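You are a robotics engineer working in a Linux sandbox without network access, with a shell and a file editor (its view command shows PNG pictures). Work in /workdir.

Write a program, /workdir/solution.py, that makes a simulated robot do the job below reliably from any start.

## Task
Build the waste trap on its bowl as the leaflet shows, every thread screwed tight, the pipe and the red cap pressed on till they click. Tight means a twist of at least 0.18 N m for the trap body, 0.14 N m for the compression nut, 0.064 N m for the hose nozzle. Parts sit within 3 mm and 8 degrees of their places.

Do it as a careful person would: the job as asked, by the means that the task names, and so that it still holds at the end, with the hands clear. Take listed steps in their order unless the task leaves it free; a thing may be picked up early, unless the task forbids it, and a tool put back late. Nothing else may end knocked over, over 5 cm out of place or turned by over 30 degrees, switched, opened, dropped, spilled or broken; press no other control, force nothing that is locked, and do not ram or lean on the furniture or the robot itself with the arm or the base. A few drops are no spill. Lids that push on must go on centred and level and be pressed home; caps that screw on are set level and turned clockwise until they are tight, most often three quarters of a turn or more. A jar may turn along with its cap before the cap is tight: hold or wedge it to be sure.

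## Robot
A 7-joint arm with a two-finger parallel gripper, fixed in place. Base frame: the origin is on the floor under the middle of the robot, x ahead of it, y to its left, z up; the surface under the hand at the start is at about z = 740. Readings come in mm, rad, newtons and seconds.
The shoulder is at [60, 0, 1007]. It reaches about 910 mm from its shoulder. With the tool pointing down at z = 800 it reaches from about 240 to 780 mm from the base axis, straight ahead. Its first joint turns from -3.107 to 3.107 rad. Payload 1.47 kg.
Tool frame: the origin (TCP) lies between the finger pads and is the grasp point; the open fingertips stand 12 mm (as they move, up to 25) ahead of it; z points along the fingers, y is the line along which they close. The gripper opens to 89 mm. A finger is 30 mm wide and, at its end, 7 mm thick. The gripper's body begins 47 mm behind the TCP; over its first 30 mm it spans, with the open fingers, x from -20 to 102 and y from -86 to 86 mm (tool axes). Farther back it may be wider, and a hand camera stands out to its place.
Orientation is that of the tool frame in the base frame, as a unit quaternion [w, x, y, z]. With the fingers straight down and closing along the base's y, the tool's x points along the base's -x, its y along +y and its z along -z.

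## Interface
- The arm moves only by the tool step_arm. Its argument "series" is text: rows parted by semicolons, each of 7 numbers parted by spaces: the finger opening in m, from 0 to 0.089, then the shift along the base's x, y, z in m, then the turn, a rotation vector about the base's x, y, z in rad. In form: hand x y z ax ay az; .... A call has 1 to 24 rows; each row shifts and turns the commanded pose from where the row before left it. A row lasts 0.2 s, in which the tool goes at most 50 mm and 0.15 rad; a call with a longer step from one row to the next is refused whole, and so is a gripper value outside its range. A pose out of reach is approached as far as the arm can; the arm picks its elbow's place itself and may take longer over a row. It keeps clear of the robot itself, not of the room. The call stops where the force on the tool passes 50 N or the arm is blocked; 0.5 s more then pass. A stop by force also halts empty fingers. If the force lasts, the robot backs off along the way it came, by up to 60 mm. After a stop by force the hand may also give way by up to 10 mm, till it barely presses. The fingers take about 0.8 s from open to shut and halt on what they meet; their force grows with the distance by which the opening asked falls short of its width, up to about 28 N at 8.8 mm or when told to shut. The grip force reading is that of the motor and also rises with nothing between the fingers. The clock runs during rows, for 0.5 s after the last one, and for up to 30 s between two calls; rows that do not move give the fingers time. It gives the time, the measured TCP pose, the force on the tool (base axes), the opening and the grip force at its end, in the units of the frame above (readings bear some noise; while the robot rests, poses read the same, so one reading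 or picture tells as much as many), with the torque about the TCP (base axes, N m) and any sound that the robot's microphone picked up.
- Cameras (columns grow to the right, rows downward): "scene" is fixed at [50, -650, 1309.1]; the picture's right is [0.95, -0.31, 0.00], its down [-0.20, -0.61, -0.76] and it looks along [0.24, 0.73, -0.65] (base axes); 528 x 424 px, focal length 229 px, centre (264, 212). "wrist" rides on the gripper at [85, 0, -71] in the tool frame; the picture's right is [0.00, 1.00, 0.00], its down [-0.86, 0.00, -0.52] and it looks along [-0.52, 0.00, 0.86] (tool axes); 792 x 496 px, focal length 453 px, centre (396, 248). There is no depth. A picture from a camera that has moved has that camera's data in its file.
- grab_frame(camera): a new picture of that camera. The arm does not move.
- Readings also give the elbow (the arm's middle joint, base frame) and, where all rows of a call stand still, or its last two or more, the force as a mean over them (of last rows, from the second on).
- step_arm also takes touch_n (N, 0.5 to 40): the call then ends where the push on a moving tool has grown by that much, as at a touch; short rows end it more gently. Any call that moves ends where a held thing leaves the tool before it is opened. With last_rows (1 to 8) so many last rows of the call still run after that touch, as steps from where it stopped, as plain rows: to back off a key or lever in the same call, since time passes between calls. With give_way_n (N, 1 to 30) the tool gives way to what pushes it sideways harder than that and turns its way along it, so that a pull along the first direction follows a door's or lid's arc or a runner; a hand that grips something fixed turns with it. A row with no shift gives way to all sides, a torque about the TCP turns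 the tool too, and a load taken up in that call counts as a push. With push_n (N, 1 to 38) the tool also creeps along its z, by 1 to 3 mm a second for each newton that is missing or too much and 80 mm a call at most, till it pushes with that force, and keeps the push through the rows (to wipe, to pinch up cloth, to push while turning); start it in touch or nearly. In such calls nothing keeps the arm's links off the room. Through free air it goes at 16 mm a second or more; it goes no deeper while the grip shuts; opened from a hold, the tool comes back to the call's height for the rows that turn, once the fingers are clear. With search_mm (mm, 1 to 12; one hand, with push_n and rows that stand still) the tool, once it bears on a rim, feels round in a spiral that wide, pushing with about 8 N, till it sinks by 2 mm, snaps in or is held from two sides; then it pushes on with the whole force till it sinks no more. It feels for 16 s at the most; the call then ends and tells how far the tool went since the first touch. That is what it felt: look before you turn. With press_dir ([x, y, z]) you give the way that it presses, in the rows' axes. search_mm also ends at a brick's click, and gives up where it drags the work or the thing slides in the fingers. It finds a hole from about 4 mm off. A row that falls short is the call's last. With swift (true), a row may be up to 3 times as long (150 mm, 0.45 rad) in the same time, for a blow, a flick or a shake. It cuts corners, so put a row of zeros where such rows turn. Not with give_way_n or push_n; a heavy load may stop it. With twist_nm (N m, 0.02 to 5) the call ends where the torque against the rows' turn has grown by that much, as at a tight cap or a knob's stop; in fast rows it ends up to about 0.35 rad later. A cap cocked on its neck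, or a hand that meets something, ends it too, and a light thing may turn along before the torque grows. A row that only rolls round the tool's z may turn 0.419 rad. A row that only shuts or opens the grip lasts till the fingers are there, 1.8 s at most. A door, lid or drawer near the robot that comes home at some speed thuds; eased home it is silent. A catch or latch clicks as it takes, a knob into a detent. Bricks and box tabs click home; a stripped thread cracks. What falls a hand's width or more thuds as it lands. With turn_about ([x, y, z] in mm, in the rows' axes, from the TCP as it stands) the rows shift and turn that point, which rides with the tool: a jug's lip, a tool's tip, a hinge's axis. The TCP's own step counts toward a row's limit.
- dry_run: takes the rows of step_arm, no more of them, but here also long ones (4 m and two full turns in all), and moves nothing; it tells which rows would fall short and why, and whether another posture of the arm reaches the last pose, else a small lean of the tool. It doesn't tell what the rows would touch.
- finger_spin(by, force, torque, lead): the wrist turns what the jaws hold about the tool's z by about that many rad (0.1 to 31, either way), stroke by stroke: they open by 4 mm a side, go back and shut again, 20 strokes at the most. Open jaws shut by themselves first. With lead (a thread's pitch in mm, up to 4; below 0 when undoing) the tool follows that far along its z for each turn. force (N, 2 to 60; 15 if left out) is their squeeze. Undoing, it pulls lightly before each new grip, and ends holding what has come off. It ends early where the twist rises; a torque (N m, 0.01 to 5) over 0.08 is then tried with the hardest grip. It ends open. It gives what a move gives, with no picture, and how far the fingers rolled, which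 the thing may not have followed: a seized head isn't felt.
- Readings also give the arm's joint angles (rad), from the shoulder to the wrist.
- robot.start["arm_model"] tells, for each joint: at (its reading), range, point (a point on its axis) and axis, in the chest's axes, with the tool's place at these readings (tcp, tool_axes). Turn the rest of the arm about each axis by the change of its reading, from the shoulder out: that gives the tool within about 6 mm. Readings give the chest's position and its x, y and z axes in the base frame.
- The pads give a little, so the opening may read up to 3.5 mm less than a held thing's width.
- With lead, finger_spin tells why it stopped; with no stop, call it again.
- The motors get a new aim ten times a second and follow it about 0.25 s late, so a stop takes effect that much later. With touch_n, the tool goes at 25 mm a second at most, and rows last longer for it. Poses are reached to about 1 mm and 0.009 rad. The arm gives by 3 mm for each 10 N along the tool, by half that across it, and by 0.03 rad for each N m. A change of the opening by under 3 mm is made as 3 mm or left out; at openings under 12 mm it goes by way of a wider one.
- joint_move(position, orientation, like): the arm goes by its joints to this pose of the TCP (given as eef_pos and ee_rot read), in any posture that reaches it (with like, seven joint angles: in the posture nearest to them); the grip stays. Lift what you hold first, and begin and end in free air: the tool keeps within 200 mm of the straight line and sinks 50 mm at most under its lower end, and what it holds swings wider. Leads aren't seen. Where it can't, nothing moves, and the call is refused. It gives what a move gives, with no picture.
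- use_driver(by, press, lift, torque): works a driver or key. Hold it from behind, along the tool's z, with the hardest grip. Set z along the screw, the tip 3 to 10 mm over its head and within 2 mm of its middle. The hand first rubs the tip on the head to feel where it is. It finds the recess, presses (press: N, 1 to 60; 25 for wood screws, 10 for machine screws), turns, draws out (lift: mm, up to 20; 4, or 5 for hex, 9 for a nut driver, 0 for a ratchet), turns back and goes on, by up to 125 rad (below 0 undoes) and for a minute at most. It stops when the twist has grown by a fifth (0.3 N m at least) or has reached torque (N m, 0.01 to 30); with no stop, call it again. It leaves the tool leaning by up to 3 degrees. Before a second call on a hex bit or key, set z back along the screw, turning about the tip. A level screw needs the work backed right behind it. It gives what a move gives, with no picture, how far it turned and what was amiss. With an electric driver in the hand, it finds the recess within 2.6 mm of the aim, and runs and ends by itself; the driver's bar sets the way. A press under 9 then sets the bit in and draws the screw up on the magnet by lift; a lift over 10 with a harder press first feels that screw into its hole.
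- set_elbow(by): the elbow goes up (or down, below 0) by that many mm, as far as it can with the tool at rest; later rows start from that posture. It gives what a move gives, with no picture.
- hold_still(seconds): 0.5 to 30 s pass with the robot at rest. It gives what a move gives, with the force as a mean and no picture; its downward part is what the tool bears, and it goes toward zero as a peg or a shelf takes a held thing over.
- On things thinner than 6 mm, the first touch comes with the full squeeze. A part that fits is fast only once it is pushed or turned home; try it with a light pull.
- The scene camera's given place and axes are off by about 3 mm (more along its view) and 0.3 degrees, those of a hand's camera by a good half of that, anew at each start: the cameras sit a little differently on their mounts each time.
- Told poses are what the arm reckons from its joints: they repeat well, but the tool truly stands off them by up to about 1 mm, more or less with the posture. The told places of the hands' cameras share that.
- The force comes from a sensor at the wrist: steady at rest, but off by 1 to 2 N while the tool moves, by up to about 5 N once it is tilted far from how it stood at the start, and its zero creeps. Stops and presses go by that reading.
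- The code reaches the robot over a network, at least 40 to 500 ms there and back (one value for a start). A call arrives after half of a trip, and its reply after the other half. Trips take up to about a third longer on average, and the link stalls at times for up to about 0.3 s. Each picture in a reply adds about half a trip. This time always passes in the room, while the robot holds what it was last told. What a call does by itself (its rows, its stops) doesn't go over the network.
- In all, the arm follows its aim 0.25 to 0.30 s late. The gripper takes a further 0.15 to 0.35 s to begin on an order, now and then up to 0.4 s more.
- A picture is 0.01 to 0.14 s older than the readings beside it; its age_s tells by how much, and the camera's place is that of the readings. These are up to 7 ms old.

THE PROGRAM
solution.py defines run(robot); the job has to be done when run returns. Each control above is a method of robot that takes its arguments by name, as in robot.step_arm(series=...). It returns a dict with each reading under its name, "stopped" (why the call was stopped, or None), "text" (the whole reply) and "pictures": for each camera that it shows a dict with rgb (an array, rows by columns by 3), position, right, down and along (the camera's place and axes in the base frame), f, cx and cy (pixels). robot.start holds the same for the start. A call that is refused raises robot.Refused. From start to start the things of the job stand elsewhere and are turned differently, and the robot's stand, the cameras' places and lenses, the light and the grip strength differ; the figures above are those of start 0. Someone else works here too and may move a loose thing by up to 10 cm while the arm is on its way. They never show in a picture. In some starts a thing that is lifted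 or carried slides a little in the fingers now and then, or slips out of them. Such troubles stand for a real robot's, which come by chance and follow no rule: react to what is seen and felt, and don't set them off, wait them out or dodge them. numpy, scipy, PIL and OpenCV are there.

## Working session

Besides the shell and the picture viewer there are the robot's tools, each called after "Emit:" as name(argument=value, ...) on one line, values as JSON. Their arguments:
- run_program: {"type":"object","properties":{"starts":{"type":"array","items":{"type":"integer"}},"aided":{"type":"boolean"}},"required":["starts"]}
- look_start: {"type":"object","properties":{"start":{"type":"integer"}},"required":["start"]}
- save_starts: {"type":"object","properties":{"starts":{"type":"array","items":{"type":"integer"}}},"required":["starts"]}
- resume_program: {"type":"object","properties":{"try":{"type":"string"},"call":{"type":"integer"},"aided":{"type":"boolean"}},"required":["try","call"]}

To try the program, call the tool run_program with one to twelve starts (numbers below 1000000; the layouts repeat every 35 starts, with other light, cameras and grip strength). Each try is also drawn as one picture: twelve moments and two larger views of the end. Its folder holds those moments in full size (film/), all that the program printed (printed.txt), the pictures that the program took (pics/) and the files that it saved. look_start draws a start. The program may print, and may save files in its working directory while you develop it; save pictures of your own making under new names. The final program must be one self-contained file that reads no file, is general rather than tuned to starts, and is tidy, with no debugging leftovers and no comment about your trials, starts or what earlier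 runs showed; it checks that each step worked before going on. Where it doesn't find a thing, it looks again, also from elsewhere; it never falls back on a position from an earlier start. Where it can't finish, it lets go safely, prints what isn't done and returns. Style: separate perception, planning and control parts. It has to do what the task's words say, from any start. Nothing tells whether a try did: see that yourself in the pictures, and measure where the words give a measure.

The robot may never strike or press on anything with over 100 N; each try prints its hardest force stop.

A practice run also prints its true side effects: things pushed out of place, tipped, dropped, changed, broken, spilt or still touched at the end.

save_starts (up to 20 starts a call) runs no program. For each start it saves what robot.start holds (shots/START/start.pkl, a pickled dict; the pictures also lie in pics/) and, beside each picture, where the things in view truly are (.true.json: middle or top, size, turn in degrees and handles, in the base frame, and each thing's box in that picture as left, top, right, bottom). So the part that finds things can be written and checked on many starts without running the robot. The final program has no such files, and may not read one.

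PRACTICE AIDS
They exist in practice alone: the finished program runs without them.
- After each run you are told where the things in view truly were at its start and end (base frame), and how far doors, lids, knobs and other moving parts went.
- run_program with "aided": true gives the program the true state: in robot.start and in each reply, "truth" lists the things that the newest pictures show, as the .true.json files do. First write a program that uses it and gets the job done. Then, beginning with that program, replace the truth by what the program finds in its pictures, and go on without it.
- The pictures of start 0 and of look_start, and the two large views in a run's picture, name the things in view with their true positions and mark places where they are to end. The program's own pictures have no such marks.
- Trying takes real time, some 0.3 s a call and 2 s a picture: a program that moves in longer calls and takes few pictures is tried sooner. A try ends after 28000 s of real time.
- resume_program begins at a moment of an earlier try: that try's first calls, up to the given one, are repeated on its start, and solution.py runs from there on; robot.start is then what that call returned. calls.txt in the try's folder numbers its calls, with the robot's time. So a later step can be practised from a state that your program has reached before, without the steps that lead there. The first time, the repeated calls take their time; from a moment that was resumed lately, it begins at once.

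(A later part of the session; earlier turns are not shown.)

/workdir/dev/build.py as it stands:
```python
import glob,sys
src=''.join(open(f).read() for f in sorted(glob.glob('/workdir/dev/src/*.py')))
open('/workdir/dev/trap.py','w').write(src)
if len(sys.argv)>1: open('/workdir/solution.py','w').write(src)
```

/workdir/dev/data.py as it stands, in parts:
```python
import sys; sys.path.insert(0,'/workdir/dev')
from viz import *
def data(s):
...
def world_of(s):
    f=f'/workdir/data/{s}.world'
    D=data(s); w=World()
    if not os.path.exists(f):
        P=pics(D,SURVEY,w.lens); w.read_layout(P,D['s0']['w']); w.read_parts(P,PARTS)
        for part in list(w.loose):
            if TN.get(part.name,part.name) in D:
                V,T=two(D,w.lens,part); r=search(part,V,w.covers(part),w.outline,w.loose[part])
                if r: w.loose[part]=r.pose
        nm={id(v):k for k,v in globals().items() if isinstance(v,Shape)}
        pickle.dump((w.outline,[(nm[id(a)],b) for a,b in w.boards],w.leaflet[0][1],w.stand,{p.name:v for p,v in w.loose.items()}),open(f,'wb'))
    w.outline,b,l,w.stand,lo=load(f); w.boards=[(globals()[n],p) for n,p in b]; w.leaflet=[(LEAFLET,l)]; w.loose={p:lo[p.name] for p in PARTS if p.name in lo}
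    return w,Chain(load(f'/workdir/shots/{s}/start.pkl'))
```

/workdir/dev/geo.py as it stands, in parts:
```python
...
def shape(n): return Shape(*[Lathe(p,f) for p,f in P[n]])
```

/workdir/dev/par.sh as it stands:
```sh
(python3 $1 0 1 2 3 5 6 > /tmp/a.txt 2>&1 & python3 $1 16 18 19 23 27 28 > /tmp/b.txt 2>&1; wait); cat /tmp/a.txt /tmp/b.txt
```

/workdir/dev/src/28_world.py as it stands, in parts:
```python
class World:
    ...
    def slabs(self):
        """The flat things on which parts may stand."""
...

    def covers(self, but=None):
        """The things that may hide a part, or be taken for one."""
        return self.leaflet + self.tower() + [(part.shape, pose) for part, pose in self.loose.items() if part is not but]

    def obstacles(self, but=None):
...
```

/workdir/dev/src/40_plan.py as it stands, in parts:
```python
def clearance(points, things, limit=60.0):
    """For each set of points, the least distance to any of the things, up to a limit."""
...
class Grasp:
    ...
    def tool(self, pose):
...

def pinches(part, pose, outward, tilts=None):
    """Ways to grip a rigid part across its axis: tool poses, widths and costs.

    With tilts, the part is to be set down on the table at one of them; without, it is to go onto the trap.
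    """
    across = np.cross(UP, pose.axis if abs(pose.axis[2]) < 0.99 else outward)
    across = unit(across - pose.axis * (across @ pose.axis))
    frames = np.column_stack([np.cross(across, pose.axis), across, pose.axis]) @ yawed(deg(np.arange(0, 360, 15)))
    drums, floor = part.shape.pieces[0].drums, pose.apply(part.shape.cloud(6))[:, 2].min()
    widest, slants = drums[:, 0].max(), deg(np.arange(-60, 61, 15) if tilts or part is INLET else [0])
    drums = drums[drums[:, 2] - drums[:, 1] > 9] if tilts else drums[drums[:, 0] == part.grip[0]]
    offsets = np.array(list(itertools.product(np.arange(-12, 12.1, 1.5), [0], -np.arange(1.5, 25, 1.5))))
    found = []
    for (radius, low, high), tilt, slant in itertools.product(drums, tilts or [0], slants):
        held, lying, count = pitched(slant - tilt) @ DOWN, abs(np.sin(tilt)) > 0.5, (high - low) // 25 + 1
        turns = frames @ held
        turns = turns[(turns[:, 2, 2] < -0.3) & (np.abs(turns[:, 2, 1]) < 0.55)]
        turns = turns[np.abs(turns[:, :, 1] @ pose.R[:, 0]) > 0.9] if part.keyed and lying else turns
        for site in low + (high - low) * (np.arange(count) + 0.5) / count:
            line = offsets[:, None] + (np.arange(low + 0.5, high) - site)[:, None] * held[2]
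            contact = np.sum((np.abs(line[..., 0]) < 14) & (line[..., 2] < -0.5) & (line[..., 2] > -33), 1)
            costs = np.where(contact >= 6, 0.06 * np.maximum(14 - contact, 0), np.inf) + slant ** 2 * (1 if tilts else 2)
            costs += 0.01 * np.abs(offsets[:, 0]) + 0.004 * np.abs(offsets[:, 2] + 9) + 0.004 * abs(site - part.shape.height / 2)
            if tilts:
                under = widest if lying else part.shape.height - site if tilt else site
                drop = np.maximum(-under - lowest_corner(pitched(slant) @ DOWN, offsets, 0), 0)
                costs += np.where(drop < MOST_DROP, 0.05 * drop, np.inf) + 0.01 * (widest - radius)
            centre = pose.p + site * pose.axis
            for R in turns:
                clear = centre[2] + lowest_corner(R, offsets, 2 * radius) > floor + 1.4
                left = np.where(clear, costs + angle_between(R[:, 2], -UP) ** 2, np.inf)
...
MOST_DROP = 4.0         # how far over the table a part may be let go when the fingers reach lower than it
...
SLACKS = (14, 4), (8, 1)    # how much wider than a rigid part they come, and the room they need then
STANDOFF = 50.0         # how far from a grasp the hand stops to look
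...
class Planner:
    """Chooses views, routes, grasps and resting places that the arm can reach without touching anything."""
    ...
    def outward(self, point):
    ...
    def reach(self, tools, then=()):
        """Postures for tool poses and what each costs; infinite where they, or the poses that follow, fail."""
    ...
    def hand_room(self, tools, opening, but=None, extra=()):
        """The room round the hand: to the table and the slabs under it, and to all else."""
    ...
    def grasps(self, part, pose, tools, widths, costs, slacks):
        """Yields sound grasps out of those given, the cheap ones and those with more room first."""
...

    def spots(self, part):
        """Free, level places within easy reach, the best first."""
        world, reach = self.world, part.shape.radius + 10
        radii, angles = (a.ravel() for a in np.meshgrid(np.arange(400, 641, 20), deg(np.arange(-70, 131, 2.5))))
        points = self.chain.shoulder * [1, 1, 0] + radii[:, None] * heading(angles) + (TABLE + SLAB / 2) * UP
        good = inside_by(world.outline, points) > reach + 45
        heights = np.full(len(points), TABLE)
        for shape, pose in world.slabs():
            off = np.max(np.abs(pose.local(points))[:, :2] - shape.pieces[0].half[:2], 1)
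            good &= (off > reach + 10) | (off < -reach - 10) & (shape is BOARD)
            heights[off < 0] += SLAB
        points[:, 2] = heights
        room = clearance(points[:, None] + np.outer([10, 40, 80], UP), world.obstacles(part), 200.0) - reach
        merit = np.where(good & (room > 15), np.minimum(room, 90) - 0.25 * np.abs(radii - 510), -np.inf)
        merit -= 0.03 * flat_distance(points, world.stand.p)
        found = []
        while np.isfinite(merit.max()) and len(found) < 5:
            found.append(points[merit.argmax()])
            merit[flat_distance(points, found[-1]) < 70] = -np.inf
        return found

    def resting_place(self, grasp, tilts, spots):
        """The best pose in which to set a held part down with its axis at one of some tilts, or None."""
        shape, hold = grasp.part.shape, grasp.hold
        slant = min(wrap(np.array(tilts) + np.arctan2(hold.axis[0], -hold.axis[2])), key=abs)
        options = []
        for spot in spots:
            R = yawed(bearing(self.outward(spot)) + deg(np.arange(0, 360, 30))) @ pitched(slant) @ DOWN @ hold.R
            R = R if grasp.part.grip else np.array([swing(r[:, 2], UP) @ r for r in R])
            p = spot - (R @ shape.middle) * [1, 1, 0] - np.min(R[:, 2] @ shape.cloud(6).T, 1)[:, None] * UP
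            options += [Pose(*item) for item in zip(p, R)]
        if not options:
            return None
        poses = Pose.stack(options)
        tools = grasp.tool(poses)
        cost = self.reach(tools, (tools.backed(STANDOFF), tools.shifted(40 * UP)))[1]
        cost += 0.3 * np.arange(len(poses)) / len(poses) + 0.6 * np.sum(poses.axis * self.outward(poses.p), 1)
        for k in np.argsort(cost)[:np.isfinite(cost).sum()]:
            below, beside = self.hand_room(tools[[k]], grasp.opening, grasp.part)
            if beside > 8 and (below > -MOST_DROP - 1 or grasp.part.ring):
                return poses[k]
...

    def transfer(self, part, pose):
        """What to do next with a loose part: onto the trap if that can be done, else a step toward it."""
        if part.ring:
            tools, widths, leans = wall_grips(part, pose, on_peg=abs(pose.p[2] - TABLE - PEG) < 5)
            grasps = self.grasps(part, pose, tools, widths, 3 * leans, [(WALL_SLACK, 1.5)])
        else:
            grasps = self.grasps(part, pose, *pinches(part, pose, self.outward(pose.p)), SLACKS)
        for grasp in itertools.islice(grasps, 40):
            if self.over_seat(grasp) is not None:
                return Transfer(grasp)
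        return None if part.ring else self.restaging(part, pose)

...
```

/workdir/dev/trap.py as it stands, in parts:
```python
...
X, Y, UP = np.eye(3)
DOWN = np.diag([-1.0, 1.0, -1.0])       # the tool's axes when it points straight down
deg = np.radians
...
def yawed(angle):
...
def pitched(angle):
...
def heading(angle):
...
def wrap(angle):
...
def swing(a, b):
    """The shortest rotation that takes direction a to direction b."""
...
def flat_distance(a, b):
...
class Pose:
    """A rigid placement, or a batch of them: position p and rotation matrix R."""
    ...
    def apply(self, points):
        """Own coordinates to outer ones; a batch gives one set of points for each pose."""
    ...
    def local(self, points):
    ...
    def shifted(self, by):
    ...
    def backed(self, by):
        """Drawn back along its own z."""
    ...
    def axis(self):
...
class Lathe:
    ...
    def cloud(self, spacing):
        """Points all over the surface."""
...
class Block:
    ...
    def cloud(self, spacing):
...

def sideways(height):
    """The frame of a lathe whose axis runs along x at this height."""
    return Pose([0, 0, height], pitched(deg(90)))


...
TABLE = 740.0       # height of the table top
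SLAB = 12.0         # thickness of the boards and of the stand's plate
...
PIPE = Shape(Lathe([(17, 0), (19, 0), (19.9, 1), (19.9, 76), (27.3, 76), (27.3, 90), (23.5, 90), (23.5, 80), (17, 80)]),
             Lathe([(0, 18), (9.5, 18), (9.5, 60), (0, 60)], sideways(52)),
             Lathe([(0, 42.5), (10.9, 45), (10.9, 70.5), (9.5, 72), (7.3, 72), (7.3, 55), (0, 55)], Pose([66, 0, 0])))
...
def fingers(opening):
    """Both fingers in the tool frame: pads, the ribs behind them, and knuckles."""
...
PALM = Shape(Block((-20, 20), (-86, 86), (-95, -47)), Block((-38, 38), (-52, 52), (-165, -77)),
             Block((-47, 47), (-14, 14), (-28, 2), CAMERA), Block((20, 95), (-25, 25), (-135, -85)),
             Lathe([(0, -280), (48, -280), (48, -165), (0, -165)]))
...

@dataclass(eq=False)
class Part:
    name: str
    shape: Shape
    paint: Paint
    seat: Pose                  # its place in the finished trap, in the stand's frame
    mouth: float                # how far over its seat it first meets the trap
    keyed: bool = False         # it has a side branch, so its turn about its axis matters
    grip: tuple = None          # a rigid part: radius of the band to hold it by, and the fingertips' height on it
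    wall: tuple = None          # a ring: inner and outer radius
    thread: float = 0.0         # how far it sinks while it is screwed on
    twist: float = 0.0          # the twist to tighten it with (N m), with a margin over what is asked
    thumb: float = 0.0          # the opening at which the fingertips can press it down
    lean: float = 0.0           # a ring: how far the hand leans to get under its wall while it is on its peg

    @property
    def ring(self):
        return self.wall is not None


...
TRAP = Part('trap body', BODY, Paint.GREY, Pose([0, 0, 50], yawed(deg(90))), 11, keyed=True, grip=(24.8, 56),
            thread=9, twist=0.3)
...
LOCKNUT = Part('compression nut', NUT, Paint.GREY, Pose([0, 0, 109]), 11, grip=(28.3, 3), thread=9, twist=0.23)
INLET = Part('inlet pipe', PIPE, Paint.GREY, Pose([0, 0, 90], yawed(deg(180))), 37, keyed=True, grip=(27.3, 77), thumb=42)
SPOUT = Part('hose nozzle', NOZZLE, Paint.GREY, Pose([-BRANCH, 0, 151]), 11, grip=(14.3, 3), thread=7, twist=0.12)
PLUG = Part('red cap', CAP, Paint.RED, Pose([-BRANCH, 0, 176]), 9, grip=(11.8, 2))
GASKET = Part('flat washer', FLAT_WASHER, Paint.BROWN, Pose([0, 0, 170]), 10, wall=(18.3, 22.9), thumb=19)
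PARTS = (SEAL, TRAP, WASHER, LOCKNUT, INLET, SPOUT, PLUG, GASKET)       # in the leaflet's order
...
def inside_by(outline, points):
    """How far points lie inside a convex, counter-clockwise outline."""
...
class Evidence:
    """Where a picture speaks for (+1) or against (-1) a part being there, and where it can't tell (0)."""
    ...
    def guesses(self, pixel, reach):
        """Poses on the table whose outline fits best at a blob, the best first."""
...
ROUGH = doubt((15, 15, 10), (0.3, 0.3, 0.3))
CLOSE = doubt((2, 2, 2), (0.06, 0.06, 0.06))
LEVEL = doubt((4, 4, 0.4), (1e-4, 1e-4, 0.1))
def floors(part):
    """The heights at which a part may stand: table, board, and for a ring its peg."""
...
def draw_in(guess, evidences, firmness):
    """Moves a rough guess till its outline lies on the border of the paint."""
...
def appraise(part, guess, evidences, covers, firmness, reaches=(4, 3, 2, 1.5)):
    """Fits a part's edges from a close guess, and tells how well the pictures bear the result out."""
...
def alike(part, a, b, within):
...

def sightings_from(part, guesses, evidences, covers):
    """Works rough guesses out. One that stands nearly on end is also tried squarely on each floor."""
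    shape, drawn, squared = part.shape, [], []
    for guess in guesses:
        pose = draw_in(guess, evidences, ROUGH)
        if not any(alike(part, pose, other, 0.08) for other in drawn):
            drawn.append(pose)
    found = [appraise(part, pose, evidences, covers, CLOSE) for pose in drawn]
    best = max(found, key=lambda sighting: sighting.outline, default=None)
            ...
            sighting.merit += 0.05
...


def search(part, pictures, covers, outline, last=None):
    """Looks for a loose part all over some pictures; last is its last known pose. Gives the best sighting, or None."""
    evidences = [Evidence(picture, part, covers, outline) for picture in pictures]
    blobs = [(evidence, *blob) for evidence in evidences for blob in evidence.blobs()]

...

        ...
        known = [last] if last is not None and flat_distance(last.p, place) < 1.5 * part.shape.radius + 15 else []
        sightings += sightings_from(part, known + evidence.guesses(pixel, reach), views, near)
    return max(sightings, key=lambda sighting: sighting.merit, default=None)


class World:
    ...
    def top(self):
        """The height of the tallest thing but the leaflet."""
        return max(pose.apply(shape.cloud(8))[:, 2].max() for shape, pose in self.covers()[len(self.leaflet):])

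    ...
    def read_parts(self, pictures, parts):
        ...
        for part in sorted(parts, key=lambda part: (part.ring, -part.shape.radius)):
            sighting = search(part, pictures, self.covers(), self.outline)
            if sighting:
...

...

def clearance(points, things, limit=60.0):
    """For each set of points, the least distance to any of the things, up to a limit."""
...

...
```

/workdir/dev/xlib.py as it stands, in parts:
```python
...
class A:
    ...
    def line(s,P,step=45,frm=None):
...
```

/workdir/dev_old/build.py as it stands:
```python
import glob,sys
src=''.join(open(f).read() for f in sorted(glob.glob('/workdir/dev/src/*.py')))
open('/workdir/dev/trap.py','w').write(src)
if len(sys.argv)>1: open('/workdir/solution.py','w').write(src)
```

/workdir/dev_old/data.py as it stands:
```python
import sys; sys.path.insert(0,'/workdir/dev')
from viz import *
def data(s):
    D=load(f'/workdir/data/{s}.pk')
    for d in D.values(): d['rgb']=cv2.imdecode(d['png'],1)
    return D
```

```bash
cd /workdir; python3 - <<'E'
s=open('dev/src/40_plan.py').read()
s=s.replace('''            line = offsets[:, None] + (np.arange(low + 0.5, high) - site)[:, None] * held[2]
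            contact = np.sum((np.abs(line[..., 0]) < 14) & (line[..., 2] < -0.5) & (line[..., 2] > -33), 1)
            costs = np.where(contact >= 6, 0.06 * np.maximum(14 - contact, 0), np.inf) + slant ** 2 * (1 if tilts else 2)
''','''            contact = between_pads(offsets, np.outer(np.arange(low + 0.5, high) - site, held[2]), -0.7)
            free = between_pads(offsets, (wider - site * UP) @ held, 1.5) == 0
            costs = np.where(free & (contact >= 6), 0.06 * np.maximum(14 - contact, 0), np.inf) + slant ** 2 * (1 if tilts else 2)
''')
s=s.replace('''        turns = frames @ held
''','''        wider = np.array([[side * np.sqrt(r ** 2 - radius ** 2), 0, z] for r, a, b in part.shape.pieces[0].drums if r > radius + 0.3
                          for side in (-1, 0, 1) for z in np.linspace(a, b, 6)]).reshape(-1, 3)
        turns = frames @ held
''')
s=s.replace('''def pinches(''','''def between_pads(offsets, points, margin):
    """How many of some points lie between the pads, for each offset of their origin from the fingertips."""
    x, _, z = np.moveaxis(offsets[:, None] + points, -1, 0)
    return np.sum((np.abs(x) < 15 + margin) & (z < margin) & (z > -34), 1)


def pinches(''')
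open('dev/src/40_plan.py','w').write(s)
E
python3 dev/build.py; cat > /tmp/t5.py <<'E'
import sys; sys.path.insert(0,'/workdir/dev')
from data import *
for s,part,tilts in [(1,INLET,[np.pi/2,-np.pi/2]),(28,INLET,[np.pi/2,-np.pi/2]),(18,SPOUT,[0]),(2,PLUG,[0]),(27,TRAP,[0]),(3,TRAP,[0])]:
    w,ch=world_of(s); pl=Planner(ch,w)
    for p in PARTS[:PARTS.index(part)]: w.loose.pop(p,None); w.built[p]=p.seat
    if part is PLUG: w.loose[part]=pl.transfer(part,w.loose[part]).rest
    pose=w.loose[part]; out=pl.outward(pose.p)
    print(s,part.name,'p',pose.p,'r',flat_distance(pose.p,ch.shoulder).round(),'axis·out',(pose.axis@out).round(2),'axis',pose.axis,'x',pose.R[:,0],'x·out',(pose.R[:,0]@out).round(2))
    t0=time.time(); tools,widths,costs=pinches(part,pose,out,tilts); n=len(tools); print('  n',n,round(time.time()-t0,1),'spots',len(pl.spots(part)))
    if not n: continue
    q,c=pl.reach(tools,(tools.backed(50),tools.shifted(40*UP))); ok=np.isfinite(c); print('   reach',ok.sum())
    i=np.flatnonzero(ok)
    for wd in np.unique(widths[i]):
        j=i[widths[i]==wd][:600]; b,s_=pl.hand_room(tools[j],wd+8,part); own=clearance(tools[j].apply(np.vstack([fingers(round(wd+1)).cloud(6),PALM.cloud(14)])),[(part.shape,pose)],10.)
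        print('   w',wd,len(j),'below',(b>1.2).sum(),b.max().round(1),'beside',(s_>1).sum(),'own',(own>-.3).sum(),'all',((b>1.2)&(s_>1)&(own>-.3)).sum())
    G=list(itertools.islice(pl.grasps(part,pose,tools,widths,costs,SLACKS),30)); print('   grasps',len(G),'rest',sum(pl.resting_place(g,tilts,pl.spots(part)) is not None for g in G))
E
python3 /tmp/t5.py
```

```text
1 inlet pipe p [690.11 246.52 771.51] r 677.0 axis·out 0.88 axis [ 0.99 -0.12  0.02] x [-0.11 -0.95 -0.3 ] x·out -0.45
  n 1282 0.1 spots 0
   reach 511
   w 39.8 429 below 161 7.0 beside 233 own 168 all 18
   w 54.6 82 below 64 7.0 beside 70 own 54 all 45
   grasps 26 rest 0
28 inlet pipe p [743.3  215.61 773.2 ] r 717.0 axis·out 0.77 axis [ 0.92 -0.38 -0.06] x [-0.38 -0.89 -0.26] x·out -0.63
  n 1246 0.1 spots 0
   reach 567
   w 39.8 472 below 274 7.0 beside 357 own 178 all 57
   w 54.6 95 below 68 7.0 beside 69 own 47 all 39
   grasps 30 rest 0
18 hose nozzle p [652.2  -21.16 757.87] r 592.0 axis·out 0.84 axis [ 0.82 -0.52 -0.24] x [ 0.04  0.48 -0.87] x·out 0.03
  n 0 0.0 spots 5
2 red cap p [404.19 370.59 751.77] r 506.0 axis·out -0.87 axis [-0.95 -0.3   0.  ] x [ 0.05 -0.16  0.99] x·out -0.08
  n 0 0.0 spots 5
27 trap body p [358.79 558.73 753.27] r 634.0 axis·out 0.05 axis [ 0.35 -0.13  0.93] x [0.12 0.99 0.09] x·out 0.93
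  n 3266 0.1 spots 0
   reach 1997
   w 49.6 454 below 448 7.0 beside 437 own 404 all 390
   w 53.8 600 below 509 7.0 beside 503 own 143 all 97
   w 59.8 369 below 325 7.0 beside 345 own 15 all 13
   grasps 30 rest 0
3 trap body p [310.37 683.69 753.4 ] r 728.0 axis·out 0.0 axis [-0.  0.  1.] x [ 0.01 -1.    0.  ] x·out -0.93
  n 3408 0.1 spots 0
   reach 1189
   w 49.6 258 below 258 7.0 beside 258 own 216 all 216
   w 53.8 600 below 520 7.0 beside 552 own 135 all 128
   w 59.8 139 below 123 5.0 beside 130 own 24 all 24
   grasps 30 rest 0
```

```bash
cd /workdir; python3 - <<'E'
s=open('dev/src/40_plan.py').read()
s=s.replace("deg(np.arange(-60, 61, 15) if tilts or part is INLET else [0])","deg(np.arange(-70, 71, 10) if tilts or part is INLET else [0])")
a=s.index('    def spots('); b=s.index('    def transfer(')
new='''    def spots(self, part):
        """Level places within easy reach, the roomiest first."""
        world = self.world
        radii, angles = (a.ravel() for a in np.meshgrid(np.arange(380, 641, 20), deg(np.arange(-70, 131, 2))))
        points = self.chain.shoulder * [1, 1, 0] + radii[:, None] * heading(angles)
        points[:, 2] = world.floor(points)
        level = np.minimum(inside_by(world.outline, points) - 25, world.from_slab_edges(points))
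        room = clearance(points[:, None] + np.outer([10, 40, 80], UP), world.obstacles(part), 200.0)
        need = np.minimum(part.shape.radius + 15, 45)
        merit = np.minimum(room, 120) + np.minimum(level, part.shape.radius + 30) - 0.25 * np.abs(radii - 510)
        merit = np.where((level > need - 10) & (room > need), merit - 0.03 * flat_distance(points, world.stand.p), -np.inf)
        found = []
        while np.isfinite(merit.max()) and len(found) < 12:
            found.append(points[merit.argmax()])
            merit[flat_distance(points, found[-1]) < 40] = -np.inf
        return np.array(found).reshape(-1, 3)

    def resting_place(self, grasp, tilts, spots):
        """The best pose in which to set a held part down with its axis at one of some tilts, or None."""
        world, shape, hold = self.world, grasp.part.shape, grasp.hold
        slant = min(wrap(np.array(tilts) + np.arctan2(hold.axis[0], -hold.axis[2])), key=abs)
        R = pitched(slant) @ DOWN @ hold.R
        R = yawed(deg(np.arange(0, 360, 20))) @ (swing(R[:, 2], UP) @ R if grasp.part.ring else R)
        ranks, R = np.repeat(np.arange(len(spots)), len(R)), np.tile(R, (len(spots), 1, 1))
        poses = Pose(spots[ranks] - (R @ shape.middle) * [1, 1, 0] - np.min(R[:, 2] @ shape.cloud(8).T, 1)[:, None] * UP, R)
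        points = poses.apply(shape.cloud(8))
        feet = points[:, points[0, :, 2] < points[0, :, 2].min() + SLAB + 1] if len(points) else points
        good = np.all((world.floor(feet) == spots[ranks, 2:]) & (world.from_slab_edges(feet) > 4), 1)
        good &= clearance(points, world.obstacles(grasp.part), 10.0) > 8
        if not good.any():
            return None
        poses, tools = poses[good], grasp.tool(poses[good])
        cost = self.reach(tools, (tools.backed(STANDOFF), tools.shifted(40 * UP)))[1]
        cost += 0.03 * ranks[good] + 0.6 * np.sum(poses.axis * self.outward(poses.p), 1)
        for k in np.argsort(cost)[:np.isfinite(cost).sum()]:
            below, beside = self.hand_room(tools[[k]], grasp.opening, grasp.part)
            if beside > 8 and (below > -MOST_DROP - 1 or grasp.part.ring):
                return poses[k]
        return None

'''
s=s[:a]+new+s[b:]
open('dev/src/40_plan.py','w').write(s)
s=open('dev/src/28_world.py').read()
s=s.replace('''    def covers(self''','''    def overhangs(self, points):
        """How far points lie outside each slab, seen from above."""
        return np.array([np.max(np.abs(pose.local(points))[..., :2] - shape.pieces[0].half[:2], -1) for shape, pose in self.slabs()])

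    def floor(self, points):
        return TABLE + SLAB * (self.overhangs(points).min(0) < 0)

    def from_slab_edges(self, points):
        return np.abs(self.overhangs(points)).min(0)

    def covers(self''')
open('dev/src/28_world.py','w').write(s)
E
python3 dev/build.py; time sh dev/par.sh /tmp/t4.py
```

```text
 0 |ring |body 96>0(36,-60,w50+14) |sher | nut 0>0(10,10,w57+14) |pipe |zzle | cap FAIL(t13) |sher
 1 |ring |body |sher | nut 0>0(10,10,w57+14) |pipe 89>90(11,10,w55+14) 90>0(61,-30,w55+14) |zzle | cap |sher
 2 |ring |body 0>0(10,10,w54+14) |sher | nut 0>0(10,10,w57+14) |pipe 41>0(-25,20,w55+14) |zzle | cap 174>90(66,-30,w24+14) 90>90(0,0,w24+14) 90>90(0,0,w24+14) 90>90(0,0,w24+14) |sher
 3 |ring |body 0>0(10,10,w54+14) |sher | nut 1>0(20,20,w57+14) |pipe 85>0(55,-30,w55+14) |zzle 105>90(-16,10,w29+14) 90>0(-20,70,w29+14) | cap |sher
 5 |ring |body |sher | nut 0>0(20,20,w57+14) |pipe 84>0(54,-30,w55+14) |zzle | cap 176>90(57,-30,w24+14) 90>90(0,0,w24+14) 90>90(0,0,w24+14) 90>90(0,0,w24+14) |sher
 6 |ring |body 0>0(20,20,w50+14) |sher | nut 22>0(-22,0,w57+14) |pipe 85>0(56,-30,w55+14) |zzle | cap |sher
16 |ring |body 15>0(-20,-10,w54+14) |sher | nut 18>0(26,40,w57+14) |pipe |zzle | cap |sher
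18 |ring |body |sher | nut 23>0(-23,0,w57+14) |pipe 84>0(54,-30,w55+14) |zzle 104>90(-4,10,w29+14) 90>90(0,0,w29+14) 90>90(0,0,w29+14) 90>90(0,0,w29+14) | cap |sher
19 |ring |body 1>0(19,20,w54+14) |sher | nut 23>0(23,0,w57+14) |pipe 77>0(-48,30,w55+14) |zzle 104>90(-4,10,w29+14) 90>0(-20,70,w29+14) | cap |sher
23 |ring |body 1>0(11,10,w54+14) |sher | nut 0>0(30,30,w57+14) |pipe 39>0(29,-10,w55+14) |zzle | cap 174>90(61,-30,w24+14) 90>90(0,0,w24+14) 90>90(0,0,w24+14) 90>90(0,0,w24+14) |sher
27 |ring |body 22>0(-22,0,w50+14) |sher | nut 27>0(27,0,w57+14) |pipe 90>90(-0,0,w40+14) 90>0(60,-30,w55+14) |zzle | cap 176>90(64,-30,w24+14) 90>0(-20,70,w24+14) |sher
28 |ring |body unseen |sher | nut 25>0(25,0,w57+14) |pipe 94>90(-6,-10,w40+14) 90>0(60,-30,w55+14) |zzle | cap 180>90(60,-30,w24+14) 90>90(0,0,w24+14) 90>90(0,0,w24+14) 90>90(0,0,w24+14) |sher
real	0m30.234s
user	0m57.643s
sys	0m0.663s
```

```bash
cd /workdir; python3 - <<'E'
s=open('dev/src/26_parts.py').read()
a=s.index('def sightings_from('); b=s.index('def search(')
s=s[:a]+'''def sightings_from(part, guesses, evidences, covers, world):
    """Works rough guesses out. One that stands nearly on end is also tried squarely on each floor."""
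    shape, drawn = part.shape, []
    for guess in guesses:
        pose = draw_in(guess, evidences, ROUGH)
        if not any(alike(part, pose, other, 0.08) for other in drawn):
            drawn.append(pose)
    found = [appraise(part, pose, evidences, covers, CLOSE) for pose in drawn]
    best = max(found, key=lambda sighting: sighting.outline, default=None)
    if best is not None and abs(best.pose.axis[2]) > 0.75 and part is not INLET:
        centre, points = best.pose.apply(shape.middle), best.pose.apply(shape.cloud(6))
        propped = world.from_slab_edges(points).min() < 3 or clearance(points, world.obstacles(part)) < 3
        for floor, axis in itertools.product(floors(part), (UP,) if part.ring else (UP, -UP)):
            R = swing(best.pose.axis, axis) @ best.pose.R
            guess = Pose([*centre[:2], floor + shape.height / 2] - R @ shape.middle, R)
            found.append(appraise(part, draw_in(guess, evidences, LEVEL), evidences, covers, LEVEL))
            found[-1].merit += 0.05 if propped else 0.2
    for sighting in found:
        gap = world.gap(part, sighting.pose)
        sighting.merit -= 0.03 * max(abs(gap) - 2, 0) * (gap < 0 or not part.ring)
    return [sighting for sighting in found if sighting.good and -8 < world.gap(part, sighting.pose) < 25]


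'''+s[b:]
s=s.replace('''def search(part, pictures, covers, outline, last=None):
    """Looks for a loose part all over some pictures; last is its last known pose. Gives the best sighting, or None."""
    evidences = [Evidence(picture, part, covers, outline) for picture in pictures]
''','''def search(part, pictures, world):
    """Looks for a loose part all over some pictures. Gives the best sighting, or None."""
    covers, last = world.covers(part), world.loose.get(part)
    evidences = [Evidence(picture, part, covers, world.outline) for picture in pictures]
''')
s=s.replace("known + evidence.guesses(pixel, reach), views, near)","known + evidence.guesses(pixel, reach), views, near, world)")
open('dev/src/26_parts.py','w').write(s)

s=open('dev/src/28_world.py').read()
s=s.replace("search(part, pictures, self.covers(), self.outline)","search(part, pictures, self)")
s=s.replace('''    def covers(self''','''    def gap(self, part, pose):
        """How far a part is over the table and the slabs."""
        points = pose.apply(part.shape.cloud(6))
        return min(clearance(points, self.slabs()), points[:, 2].min() - TABLE)

    def covers(self''')
s=s.replace('''        return max(pose.apply(shape.cloud(8))[:, 2].max() for shape, pose in self.covers()[len(self.leaflet):])''',
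'''        tops = [pose.apply(shape.cloud(8))[:, 2].max() for shape, pose in self.covers()[len(self.leaflet):]]
        return max(*tops, TABLE + SLAB + 2 * PIPE.radius)''')
s=s.replace('"""The height of the tallest thing but the leaflet."""','"""A height that nothing but the leaflet stands over, not even a part that has been lost from sight."""')
open('dev/src/28_world.py','w').write(s)

s=open('dev/src/40_plan.py').read()
a=s.index('def clearance('); b=s.index('@dataclass\nclass Grasp')
cl=s[a:b]; s=s[:a]+s[b:]
s=s.replace("if tilts or part is INLET else [0])","if tilts or part.aslant else [0])")
open('dev/src/40_plan.py','w').write(s)
s=open('dev/src/10_shapes.py').read()
s=s.replace('def sideways(',cl+'def sideways(')
open('dev/src/10_shapes.py','w').write(s)
s=open('dev/src/15_kit.py').read()
s=s.replace("    grip: tuple = None          # a rigid part: radius of the band to hold it by, and the fingertips' height on it\n","    aslant: bool = False        # it may be set on the trap with the hand at a slant, and finished from above\n    grip: tuple = None          # a rigid part: radius of the band to hold it by, and the fingertips' height on it\n")
s=s.replace("37, keyed=True, grip","37, keyed=True, aslant=True, grip").replace("11, grip=(14.3","11, aslant=True, grip=(14.3").replace("9, grip=(11.8","9, aslant=True, grip=(11.8")
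open('dev/src/15_kit.py','w').write(s)
s=open('dev/data.py').read()
s=s.replace("r=search(part,V,w.covers(part),w.outline,w.loose[part])","r=search(part,V,w)")
open('dev/data.py','w').write(s)
E
python3 dev/build.py; rm data/*.world; time sh dev/par.sh /tmp/t4.py; python3 -c "
import sys; sys.path.insert(0,'dev')
from trap import *
print(PIPE.radius)"; cat dev/truth.py; cat dev/lg.sh
```

```text
 0 |ring |body 96>0(36,-60,w50+14) |sher | nut 0>0(10,10,w57+14) |pipe |zzle | cap FAIL(t13) |sher
 1 |ring |body |sher | nut 0>0(10,10,w57+14) |pipe 89>90(11,10,w55+14) 90>0(61,-30,w55+14) |zzle | cap |sher
 2 |ring |body 0>0(10,10,w54+14) |sher | nut 0>0(10,10,w57+14) |pipe 41>0(-25,20,w55+14) |zzle | cap 180>90(60,-30,w24+14) 90>0(60,-30,w24+14) |sher
 3 |ring |body 0>0(10,10,w54+14) |sher | nut 0>0(20,20,w57+14) |pipe 85>0(55,-30,w55+14) |zzle 105>90(-16,10,w29+14) 90>0(40,-50,w29+14) | cap |sher
 5 |ring |body |sher | nut 0>0(20,20,w57+14) |pipe 84>0(54,-30,w55+14) |zzle | cap 180>90(60,-30,w24+14) 90>0(60,-30,w24+14) |sher
 6 |ring |body 0>0(20,20,w50+14) |sher | nut 22>0(-22,0,w57+14) |pipe 85>0(56,-30,w55+14) |zzle | cap |sher
16 |ring |body 15>0(-20,-10,w54+14) |sher | nut 18>0(26,40,w57+14) |pipe |zzle | cap |sher
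18 |ring |body |sher | nut 23>0(-23,0,w57+14) |pipe 84>0(54,-30,w55+14) |zzle 104>90(-4,10,w29+14) 90>0(30,-60,w29+14) | cap |sher
19 |ring |body 0>0(20,20,w54+14) |sher | nut 23>0(23,0,w57+14) |pipe 77>0(-48,30,w55+14) |zzle 104>0(-37,70,w29+14) | cap |sher
23 |ring |body 0>0(10,10,w54+14) |sher | nut 0>0(30,30,w57+14) |pipe 39>0(29,-10,w55+14) |zzle | cap 180>90(60,-30,w24+14) 90>0(60,-30,w24+14) |sher
27 |ring |body 22>0(-22,0,w50+14) |sher | nut 28>0(28,0,w57+14) |pipe 90>90(-0,0,w40+14) 90>0(60,-30,w55+14) |zzle | cap 180>90(60,-30,w24+14) 90>0(60,-30,w24+14) |sher
28 |ring |body unseen |sher | nut 25>0(25,0,w57+14) |pipe 94>90(-6,-10,w40+14) 90>0(60,-30,w55+14) |zzle | cap 180>90(60,-30,w24+14) 90>0(60,-30,w24+14) |sher
68.84337295629842
import json,pickle
def truth(i):
    th={}
    for c in ('scene','wrist'):
        for t in json.load(open(f'/workdir/shots/{i}/pics/000_{c}.true.json'))['things']: th[t['name']]=t
    return th
grep == $1/log.txt | sed "s/; the commanded pose is now the measured one//; s/the force on the tool changed by as much as was asked/touch/; s/; the commanded pose now lies on the row's line, as far along as the tool got//" | cut -c1-${2:-230}
real	4m17.238s
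user	8m21.863s
sys	0m4.616s
```

```bash
cd /workdir; ls runs | tr '\n' ' '; ls runs/011_start8 | head -30 | tr '\n' ' '; cat solution.py | head -60; for d in runs/01[0-9]_start8 runs/02[0-3]_start8; do echo $d; ls $d/*.py 2>/dev/null; done
```

```text
002_start1 004_start8 005_start8 006_start8 007_start0 007_start14 007_start18 008_start12 008_start14 009_start12 009_start14 009_start7 010_start12 010_start14 010_start7 011_start12 011_start14 011_start7 011_start8 012_start12 012_start14 012_start8 013_start12 013_start14 013_start8 014_start12 014_start14 014_start7 014_start8 015_start12 015_start14 015_start7 015_start8 016_start8 017_start14 018_start12 019_start14 020_start12 021_start12 022_start14 023_start14 024_start12 025_start0 025_start1 025_start16 025_start18 025_start19 025_start2 025_start23 025_start27 025_start28 025_start3 025_start5 025_start6 cal.pk cal0.pkl cal1.pkl cal2.pkl cal3.pkl calls.txt film film.png log.txt pics printed.txt s0.pkl s1.pkl s2.pkl s3.pkl s4.pkl s5.pkl s6.pkl s7.pkl solution.py x.pkl import sys; sys.path.insert(0,'/workdir/dev')
from xlib import *
from truth import truth
import os
def run(robot):
    st=int(os.getcwd().split('start')[-1]); a=A(robot); a.truth={**truth(st%35),**a.truth}; out={}
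    def jm(P):
        q,ok=a.ik(P)
        if not ok: say('== unreachable',P.p); return False
        x,y,z,w=Rotation.from_matrix(P.R).as_quat(); t=a.last['t']; q0=a.q
        try: r=robot.joint_move(position=list(P.p),orientation=[w,x,y,z],like=list(q))
        except robot.Refused as e: say('== refused',e); return False
        a.take(r); a.aim=P; say('jm',round(r['t']-t,1),np.abs(q-q0).max().round(2),a.q-q,a.pose.p-P.p,extra(r)); return True
    def snap(k):
        r=robot.grab_frame(camera='wrist'); a.tk(r); P=dict(r['pictures']['wrist']); P['png']=cv2.imencode('.png',P.pop('rgb'))[1]
        out[k]=dict(P,p=a.pose.p,R=a.pose.R,w=a.w,q=a.q,truth=r.get('truth'))
    S=np.array([60,0,0.])
    for k,az in enumerate(range(-45,106,25)):
        if jm(view(S+heading(deg(az))*572+[0,0,740],deg(az+180),deg(102),490)): snap(f's{k}')
    names=[n for n in a.truth if 'board' not in n and 'leaflet' not in n and 'stand' not in n]
    for n in sorted(names,key=lambda n:-bearing(a.T(n)-S)):
        c=a.T(n)
        for el in (105,120,135):
            if jm(view(c,bearing(c-S)+np.pi,deg(el),270)): snap(n); break
    B=foot(a.truth['trap bowl stand']); b=bearing(B-S); jm(view(B,b+np.pi,deg(105),330)); snap('stand'); B=foot(a.truth['trap bowl stand'])
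    for k,(az,el,d) in enumerate([(180,85,170),(90,60,250),(-90,50,170),(180,60,230)]):
        a.over(view(B+[0,0,50],b+deg(az),deg(el),d),z=0); snap(f'b{k}')
    pickle.dump(out,open(f'/workdir/data/{st}.pk','wb'))
runs/011_start8
runs/011_start8/solution.py
runs/012_start8
runs/012_start8/solution.py
runs/013_start8
runs/013_start8/solution.py
runs/014_start8
runs/014_start8/solution.py
runs/015_start8
runs/015_start8/solution.py
runs/016_start8
runs/016_start8/solution.py
runs/02[0-3]_start8
```

```bash
cd /workdir; cat runs/014_start8/solution.py; sh dev/lg.sh runs/014_start8 200 | head -20; echo; cat runs/024_start12/solution.py; grep -v '^#' runs/024_start12/log.txt | cut -c1-200 | tail -32
```

```text
import sys; sys.path.insert(0,'/workdir/dev')
from xlib import *
from truth import truth
import os
def tr(t): return t['centre'],t['yaw'],t['tilt']
def run(robot):
    st=int(os.getcwd().split('start')[-1]); th=truth(st); a=A(robot); a.truth.update(th)
    a.mount,bowl=pickle.load(open(f'/workdir/runs/{"011" if st==8 else "009"}_start{st}/cal.pk','rb'))
    n,shape,w='sealing ring',SEALING_RING,58
    def look(dy,z=0):
        c=foot(a.truth[n]); yw=deg((a.truth[n]['yaw']+dy-bearing(c)*57.3+15)%30-15)+bearing(c); a.g=w+8; a.over(tool(c+[0,0,tip(w)+35],yw),z=z); p=shot(a,'x'); c=foot(a.truth[n])
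        yw=deg((a.truth[n]['yaw']+dy-yw*57.2958+15)%30-15)+yw
        P,q=refine(shape,Pose([*c[:2],766]),[p],(5,0.4,1e-4,0.1)); say('ring',P.p,q,tr(a.truth[n])); return P,yw
    if st in(14,7):
        if st==14:
            for g in (56.4,56.2,56,55.8,55.6,55.4,55.2,55):
                a.grip(62); a.grip(g); w1=a.w; a.grip(50); a.grip(g); say('== res',g,w1,a.w)
        for k,(dy,gs) in enumerate([(15,[56]),(15,[53,56]),(16.5,[56]),(15,[55.6]),(8,[52,56]),(15,[52,55.6])]):
            P,yw=look(dy,900 if k==0 else 0)
            T=tool(P.p+[0,0,-8+tip(w)],yw)
            a.go(T.shifted([0,0,10])); a.go(T,step=5); a.still(1); s=''
            for g in gs: a.grip(g); s+=f' {a.w}/{a.last["finger_force"]}/{a.f}'
            a.by([0,0,20],step=5); shot(a,f's{k}'); say('==',dy,gs,s,a.w,a.last['finger_force'],tr(a.truth[n]))
            if a.truth[n]['centre'][2]>775:
                a.by([10,0,0],step=10); a.by([-20,0,0],step=20); a.by([10,0,0],step=10); a.still(20); shot(a,f'b{k}'); say('==     shaken',a.w,a.last['finger_force'],tr(a.truth[n]))
                a.by([0,0,768.5-a.truth[n]['centre'][2]],step=4,touch_n=2)
            a.grip(w+8); a.pic('x')
        return
    for k,(roll,cmd,dy) in enumerate([(0,7,15),(20,7,15),(35,7,15),(20,4,15),(35,3,15)] if st==8 else [(10,8,0),(25,7,0),(35,6,0),(25,3,0),(45,6,15)]):
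        P,yw=look(dy,900 if k==0 else 0); a.g=15
        T=tool(P.p+[0,0,2],yw); out=T.R[:,1]; E=T.p+out*18.9
        R=turn(T.R[:,0]*deg(roll))@T.R
        if R[2,1]>0: R=turn(-T.R[:,0]*deg(roll))@T.R
        T=Pose(E+R[:,1]*4.5-R[:,2]*tip(9),R)
        a.go(T.shifted([0,0,12])); a.still(1); a.go(T.shifted([0,0,2]),step=3); a.go(T.shifted([0,0,-5]),step=1,touch_n=1.5); say('   touch',a.pose.p-T.p)
        a.by([0,0,3*np.sin(deg(roll))-0.5]); a.grip(cmd); shot(a,f's{k}'); s=f'{a.w}/{a.last["finger_force"]}/{a.f}'
        a.by([0,0,20],step=5); a.still(10); shot(a,f'b{k}'); say('==',roll,cmd,s,a.w,a.last['finger_force'],tr(a.truth[n]))
        if a.truth[n]['centre'][2]>775: a.by([0,0,-20],step=4,touch_n=2)
        a.grip(15); a.by([0,0,20]); a.pic('x')
== 0 7 6.8/0.0/[ 0.08 -0.09  1.59] 6.8 0.0 ([162.0, 490.0, 768.0], -41.0, 0)
== 20 7 7.5/3.3/[-0.73  0.35  1.44] 7.5 3.5 ([162.0, 489.0, 787.0], -40.0, 1)
== 35 7 7.1/19.7/[-0.21 -0.58  1.77] 7.1 0.1 ([159.0, 490.0, 768.0], -42.0, 3)
== 20 4 7.5/10.0/[-0.06  0.1   1.08] 7.5 10.0 ([159.0, 489.0, 788.0], -42.0, 2)
== 35 3 7.1/23.8/[-0.27 -0.26  1.86] 7.1 23.0 ([160.0, 490.0, 788.0], -46.0, 3)

import sys; sys.path.insert(0,'/workdir/dev')
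from xlib import *
def run(robot):
    a=setup(robot)
    if a.st==14:
        a.by([0,0,60]); a.pic('x'); say('==',a.lastpic.keys(),a.lastpic['text'])
        n='compression washer'
        for k,(tz,cmd) in enumerate([(2,41),(1.5,41),(1,41),(0.5,41),(0,41),(-1,41),(1,43),(2,43),(3,43)]):
            a.g=58; P,y=seen(a,n,BLUE_WASHER,50); T=tool([*P.p[:2],766.3+tz+tip(45)],y); a.go(T,step=12); a.still(1); a.grip(cmd); s=f'{a.pose.p[2]-tip(45)-766.3:.1f} {a.w} {a.last["finger_force"]}'; shot(a,f'g{k}')
            a.by([0,0,15],step=8); a.still(5); a.pic('x'); say('== wash',tz,cmd,s,a.w,a.last['finger_force'],tr(a.truth[n]))
            if a.truth[n]['centre'][2]>774: a.by([0,0,-15],step=4,touch_n=2)
            a.grip(58); a.pic('x')
        return
    a.g=0; data=[]; n='blanking cap'; rad=unit(a.pose.p*[1,1,0]-[60,0,0]); a.still(3); f0=a.f.copy()
    for k in range(34):
        f=a.f-f0; d=np.array([0,0,-1.2]); d[:2]=0.25*f[:2]-(rad[:2]*0.42 if f[2]>1 else 0)
        P=a.aim.shifted(d); r=a.rows([P]*3); a.pic('x'); data.append((a.q,a.aim,a.pose,a.f-f0,r['wrist_torque']))
        say('==',a.pose.p,a.pose.p-a.aim.p,a.f-f0,extra(r),tr(a.truth[n])[::3],a.truth['trap body']['yaw'])
        if a.f[2]>36: break
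    pickle.dump(data,open('push.pk','wb'))
== [318.1 406.  947. ] [0.51 0.68 0.1 ] [ 0.1  -0.18  0.15] [] ([318.0, 406.0, 926.0], [920.0, 933.0]) 173.0
== [318.  406.  945.8] [0.39 0.72 0.1 ] [ 0.04  0.22 -0.03] [] ([318.0, 406.0, 925.0], [919.0, 932.0]) 173.0
== [318.2 405.9 944.7] [0.58 0.57 0.2 ] [ 0.02  0.25 -0.13] [] ([318.0, 406.0, 924.0], [918.0, 931.0]) 173.0
== [318.1 405.7 943.7] [0.47 0.3  0.4 ] [-0.01  0.19 -0.16] [] ([318.0, 406.0, 923.0], [917.0, 930.0]) 173.0
== [318.1 405.7 943.2] [0.48 0.26 1.1 ] [-0.12  0.07  0.79] [] ([318.0, 406.0, 923.0], [916.0, 929.0]) 173.0
== [318.1 405.8 943.2] [0.51 0.34 2.3 ] [-0.53 -0.66  3.8 ] [] ([318.0, 406.0, 922.0], [916.0, 929.0]) 173.0
== [318.  405.7 943.1] [0.76 0.76 3.4 ] [ 0.23 -0.69  5.16] [] ([318.0, 406.0, 922.0], [916.0, 929.0]) 173.0
== [318.1 405.6 943.1] [1.03 1.19 4.6 ] [-0.33  0.14  6.43] [] ([318.0, 406.0, 922.0], [916.0, 929.0]) 173.0
== [318.1 405.6 943.1] [1.34 1.51 5.8 ] [-0.81 -0.31  8.07] [] ([318.0, 406.0, 922.0], [916.0, 929.0]) 173.0
== [318.  405.6 943. ] [1.67 1.94 6.9 ] [ 0.   -0.38 10.41] [] ([318.0, 406.0, 922.0], [916.0, 929.0]) 173.0
== [318.  405.7 943. ] [1.89 2.49 8.1 ] [-0.43 -1.12 12.47] [] ([318.0, 406.0, 922.0], [916.0, 929.0]) 173.0
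== [317.8 405.4 943. ] [2.02 2.82 9.3 ] [ 0.41  0.83 13.57] [] ([318.0, 405.0, 922.0], [916.0, 929.0]) 173.0
== [317.9 405.4 942.9] [ 2.25  2.97 10.4 ] [ 0.17  0.54 15.09] [] ([318.0, 405.0, 922.0], [916.0, 929.0]) 173.0
== [317.8 405.4 942.8] [ 2.33  3.19 11.5 ] [-0.09  0.1  16.78] [] ([318.0, 405.0, 922.0], [916.0, 929.0]) 173.0
== [317.9 405.5 942.7] [ 2.68  3.62 12.6 ] [-0.31 -0.19 18.27] [] ([318.0, 406.0, 922.0], [916.0, 929.0]) 173.0
== [317.9 405.6 942.7] [ 2.98  4.12 13.8 ] [ 0.65 -0.01 19.55] [] ([318.0, 406.0, 922.0], [916.0, 929.0]) 173.0
== [317.8 405.3 942.2] [ 2.94  4.18 14.5 ] [ 0.01  0.89 20.35] [] ([318.0, 405.0, 922.0], [916.0, 929.0]) 173.0
== [317.7 404.9 940.8] [ 3.07  3.91 14.3 ] [-0.05  0.74 20.33] [] ([318.0, 405.0, 922.0], [916.0, 929.0]) 173.0
== [317.9 405.4 939.3] [ 3.5   4.58 14.  ] [ 0.22 -0.36 20.29] [] ([318.0, 405.0, 922.0], [916.0, 929.0]) 173.0
== [317.4 405.  937.6] [ 3.17  4.62 13.5 ] [ 1.    1.23 19.63] [] ([318.0, 405.0, 922.0], [916.0, 929.0]) 173.0
== [317.6 405.  936.7] [ 3.35  4.67 13.8 ] [-0.13  0.76 20.02] [] ([318.0, 405.0, 922.0], [916.0, 929.0]) 173.0
== [317.6 405.2 935.6] [ 3.61  5.03 13.9 ] [ 1.13  1.48 20.07] [] ([318.0, 405.0, 922.0], [916.0, 929.0]) 173.0
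== [317.6 404.9 934.2] [ 3.55  4.72 13.7 ] [ 1.25  1.72 20.11] [] ([318.0, 405.0, 922.0], [916.0, 929.0]) 173.0
== [317.8 404.7 932.9] [ 3.66  4.44 13.6 ] [-0.06  0.86 19.99] [] ([318.0, 405.0, 922.0], [916.0, 929.0]) 173.0
== [317.7 404.6 932.6] [ 3.8   4.48 14.5 ] [ 1.3   1.87 19.95] [] ([318.0, 405.0, 922.0], [916.0, 929.0]) 173.0
== [317.5 404.4 931.2] [ 3.5   4.17 14.3 ] [ 1.3   1.67 19.97] [] ([318.0, 405.0, 922.0], [916.0, 929.0]) 173.0
== [317.6 404.8 929.8] [ 3.5   4.51 14.1 ] [-0.28  0.55 20.41] [] ([318.0, 405.0, 922.0], [916.0, 929.0]) 173.0
== [317.6 404.7 929.8] [ 3.8   4.62 15.3 ] [ 0.61  0.56 22.43] [] ([318.0, 405.0, 922.0], [916.0, 929.0]) 173.0
== [317.6 404.8 929.7] [ 3.87  4.94 16.4 ] [ 0.2  -0.17 24.06] [] ([318.0, 405.0, 922.0], [916.0, 929.0]) 173.0
== [317.6 404.8 929.6] [ 4.04  5.34 17.5 ] [-0.28 -1.   25.93] [] ([318.0, 405.0, 922.0], [916.0, 929.0]) 173.0
== [317.5 404.8 929.6] [ 4.24  5.94 18.7 ] [ 0.89 -0.62 27.12] [] ([318.0, 405.0, 922.0], [916.0, 929.0]) 173.0
== [317.5 404.8 929.6] [ 4.24  6.45 19.9 ] [ 0.31  0.45 28.33] [] ([318.0, 405.0, 922.0], [916.0, 929.0]) 173.0
```

```bash
cd /workdir; grep -n "roll\|18\.9\|19\.6" runs/015_start8/solution.py | cut -c1-220; echo; cat runs/016_start8/solution.py | cut -c1-260; sh dev/lg.sh runs/016_start8 220 | head -20
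```

```text
12:    n,shape='sealing ring',SEALING_RING; a.g=15; roll=22
14:    T=tool(P.p+[0,0,2],yw); out=T.R[:,1]; E=T.p+out*19.6
15:    R=turn(-T.R[:,0]*deg(roll))@T.R
16:    if R[2,1]>0: R=turn(T.R[:,0]*deg(roll))@T.R

import sys; sys.path.insert(0,'/workdir/dev')
from xlib import *
def run(robot):
    a=setup(robot); n='trap body'
    for k in range(4):
        r=a.call('finger_spin',by=12,force=30,torque=0.25,lead=3); a.g=a.w; shot(a,f'c{k}')
        say('== spin',a.pose.p,a.q[6],a.f,r['wrist_torque'],r['stopped'],tr(a.truth[n]),tr(a.truth['trap bowl stand'])[:2],tr(a.truth['sealing ring']))
        if r['stopped']: break
== spin [358.3 354.2 871.5] 1.737 [-0.15 -0.1  -0.03] [-0.03, -0.02, 0.03] None ([369.0, 361.0, 826.0], -59.0, 0, [791.0, 861.0]) ([358.0, 354.0, 770.0], 7.0) ([358.0, 354.0, 788.0], -67.0, 0, [786.0, 790.0])
== spin [358.1 354.3 869.9] -0.316 [-0.13 -0.09  0.19] [0.03, -0.01, 0.01] the twist at the wrist rose to the torque asked for ([358.0, 341.0, 825.0], -180.0, 0, [790.0, 860.0]) ([358.0, 354.0, 770.0], 6.0) ([359.0, 354.
```

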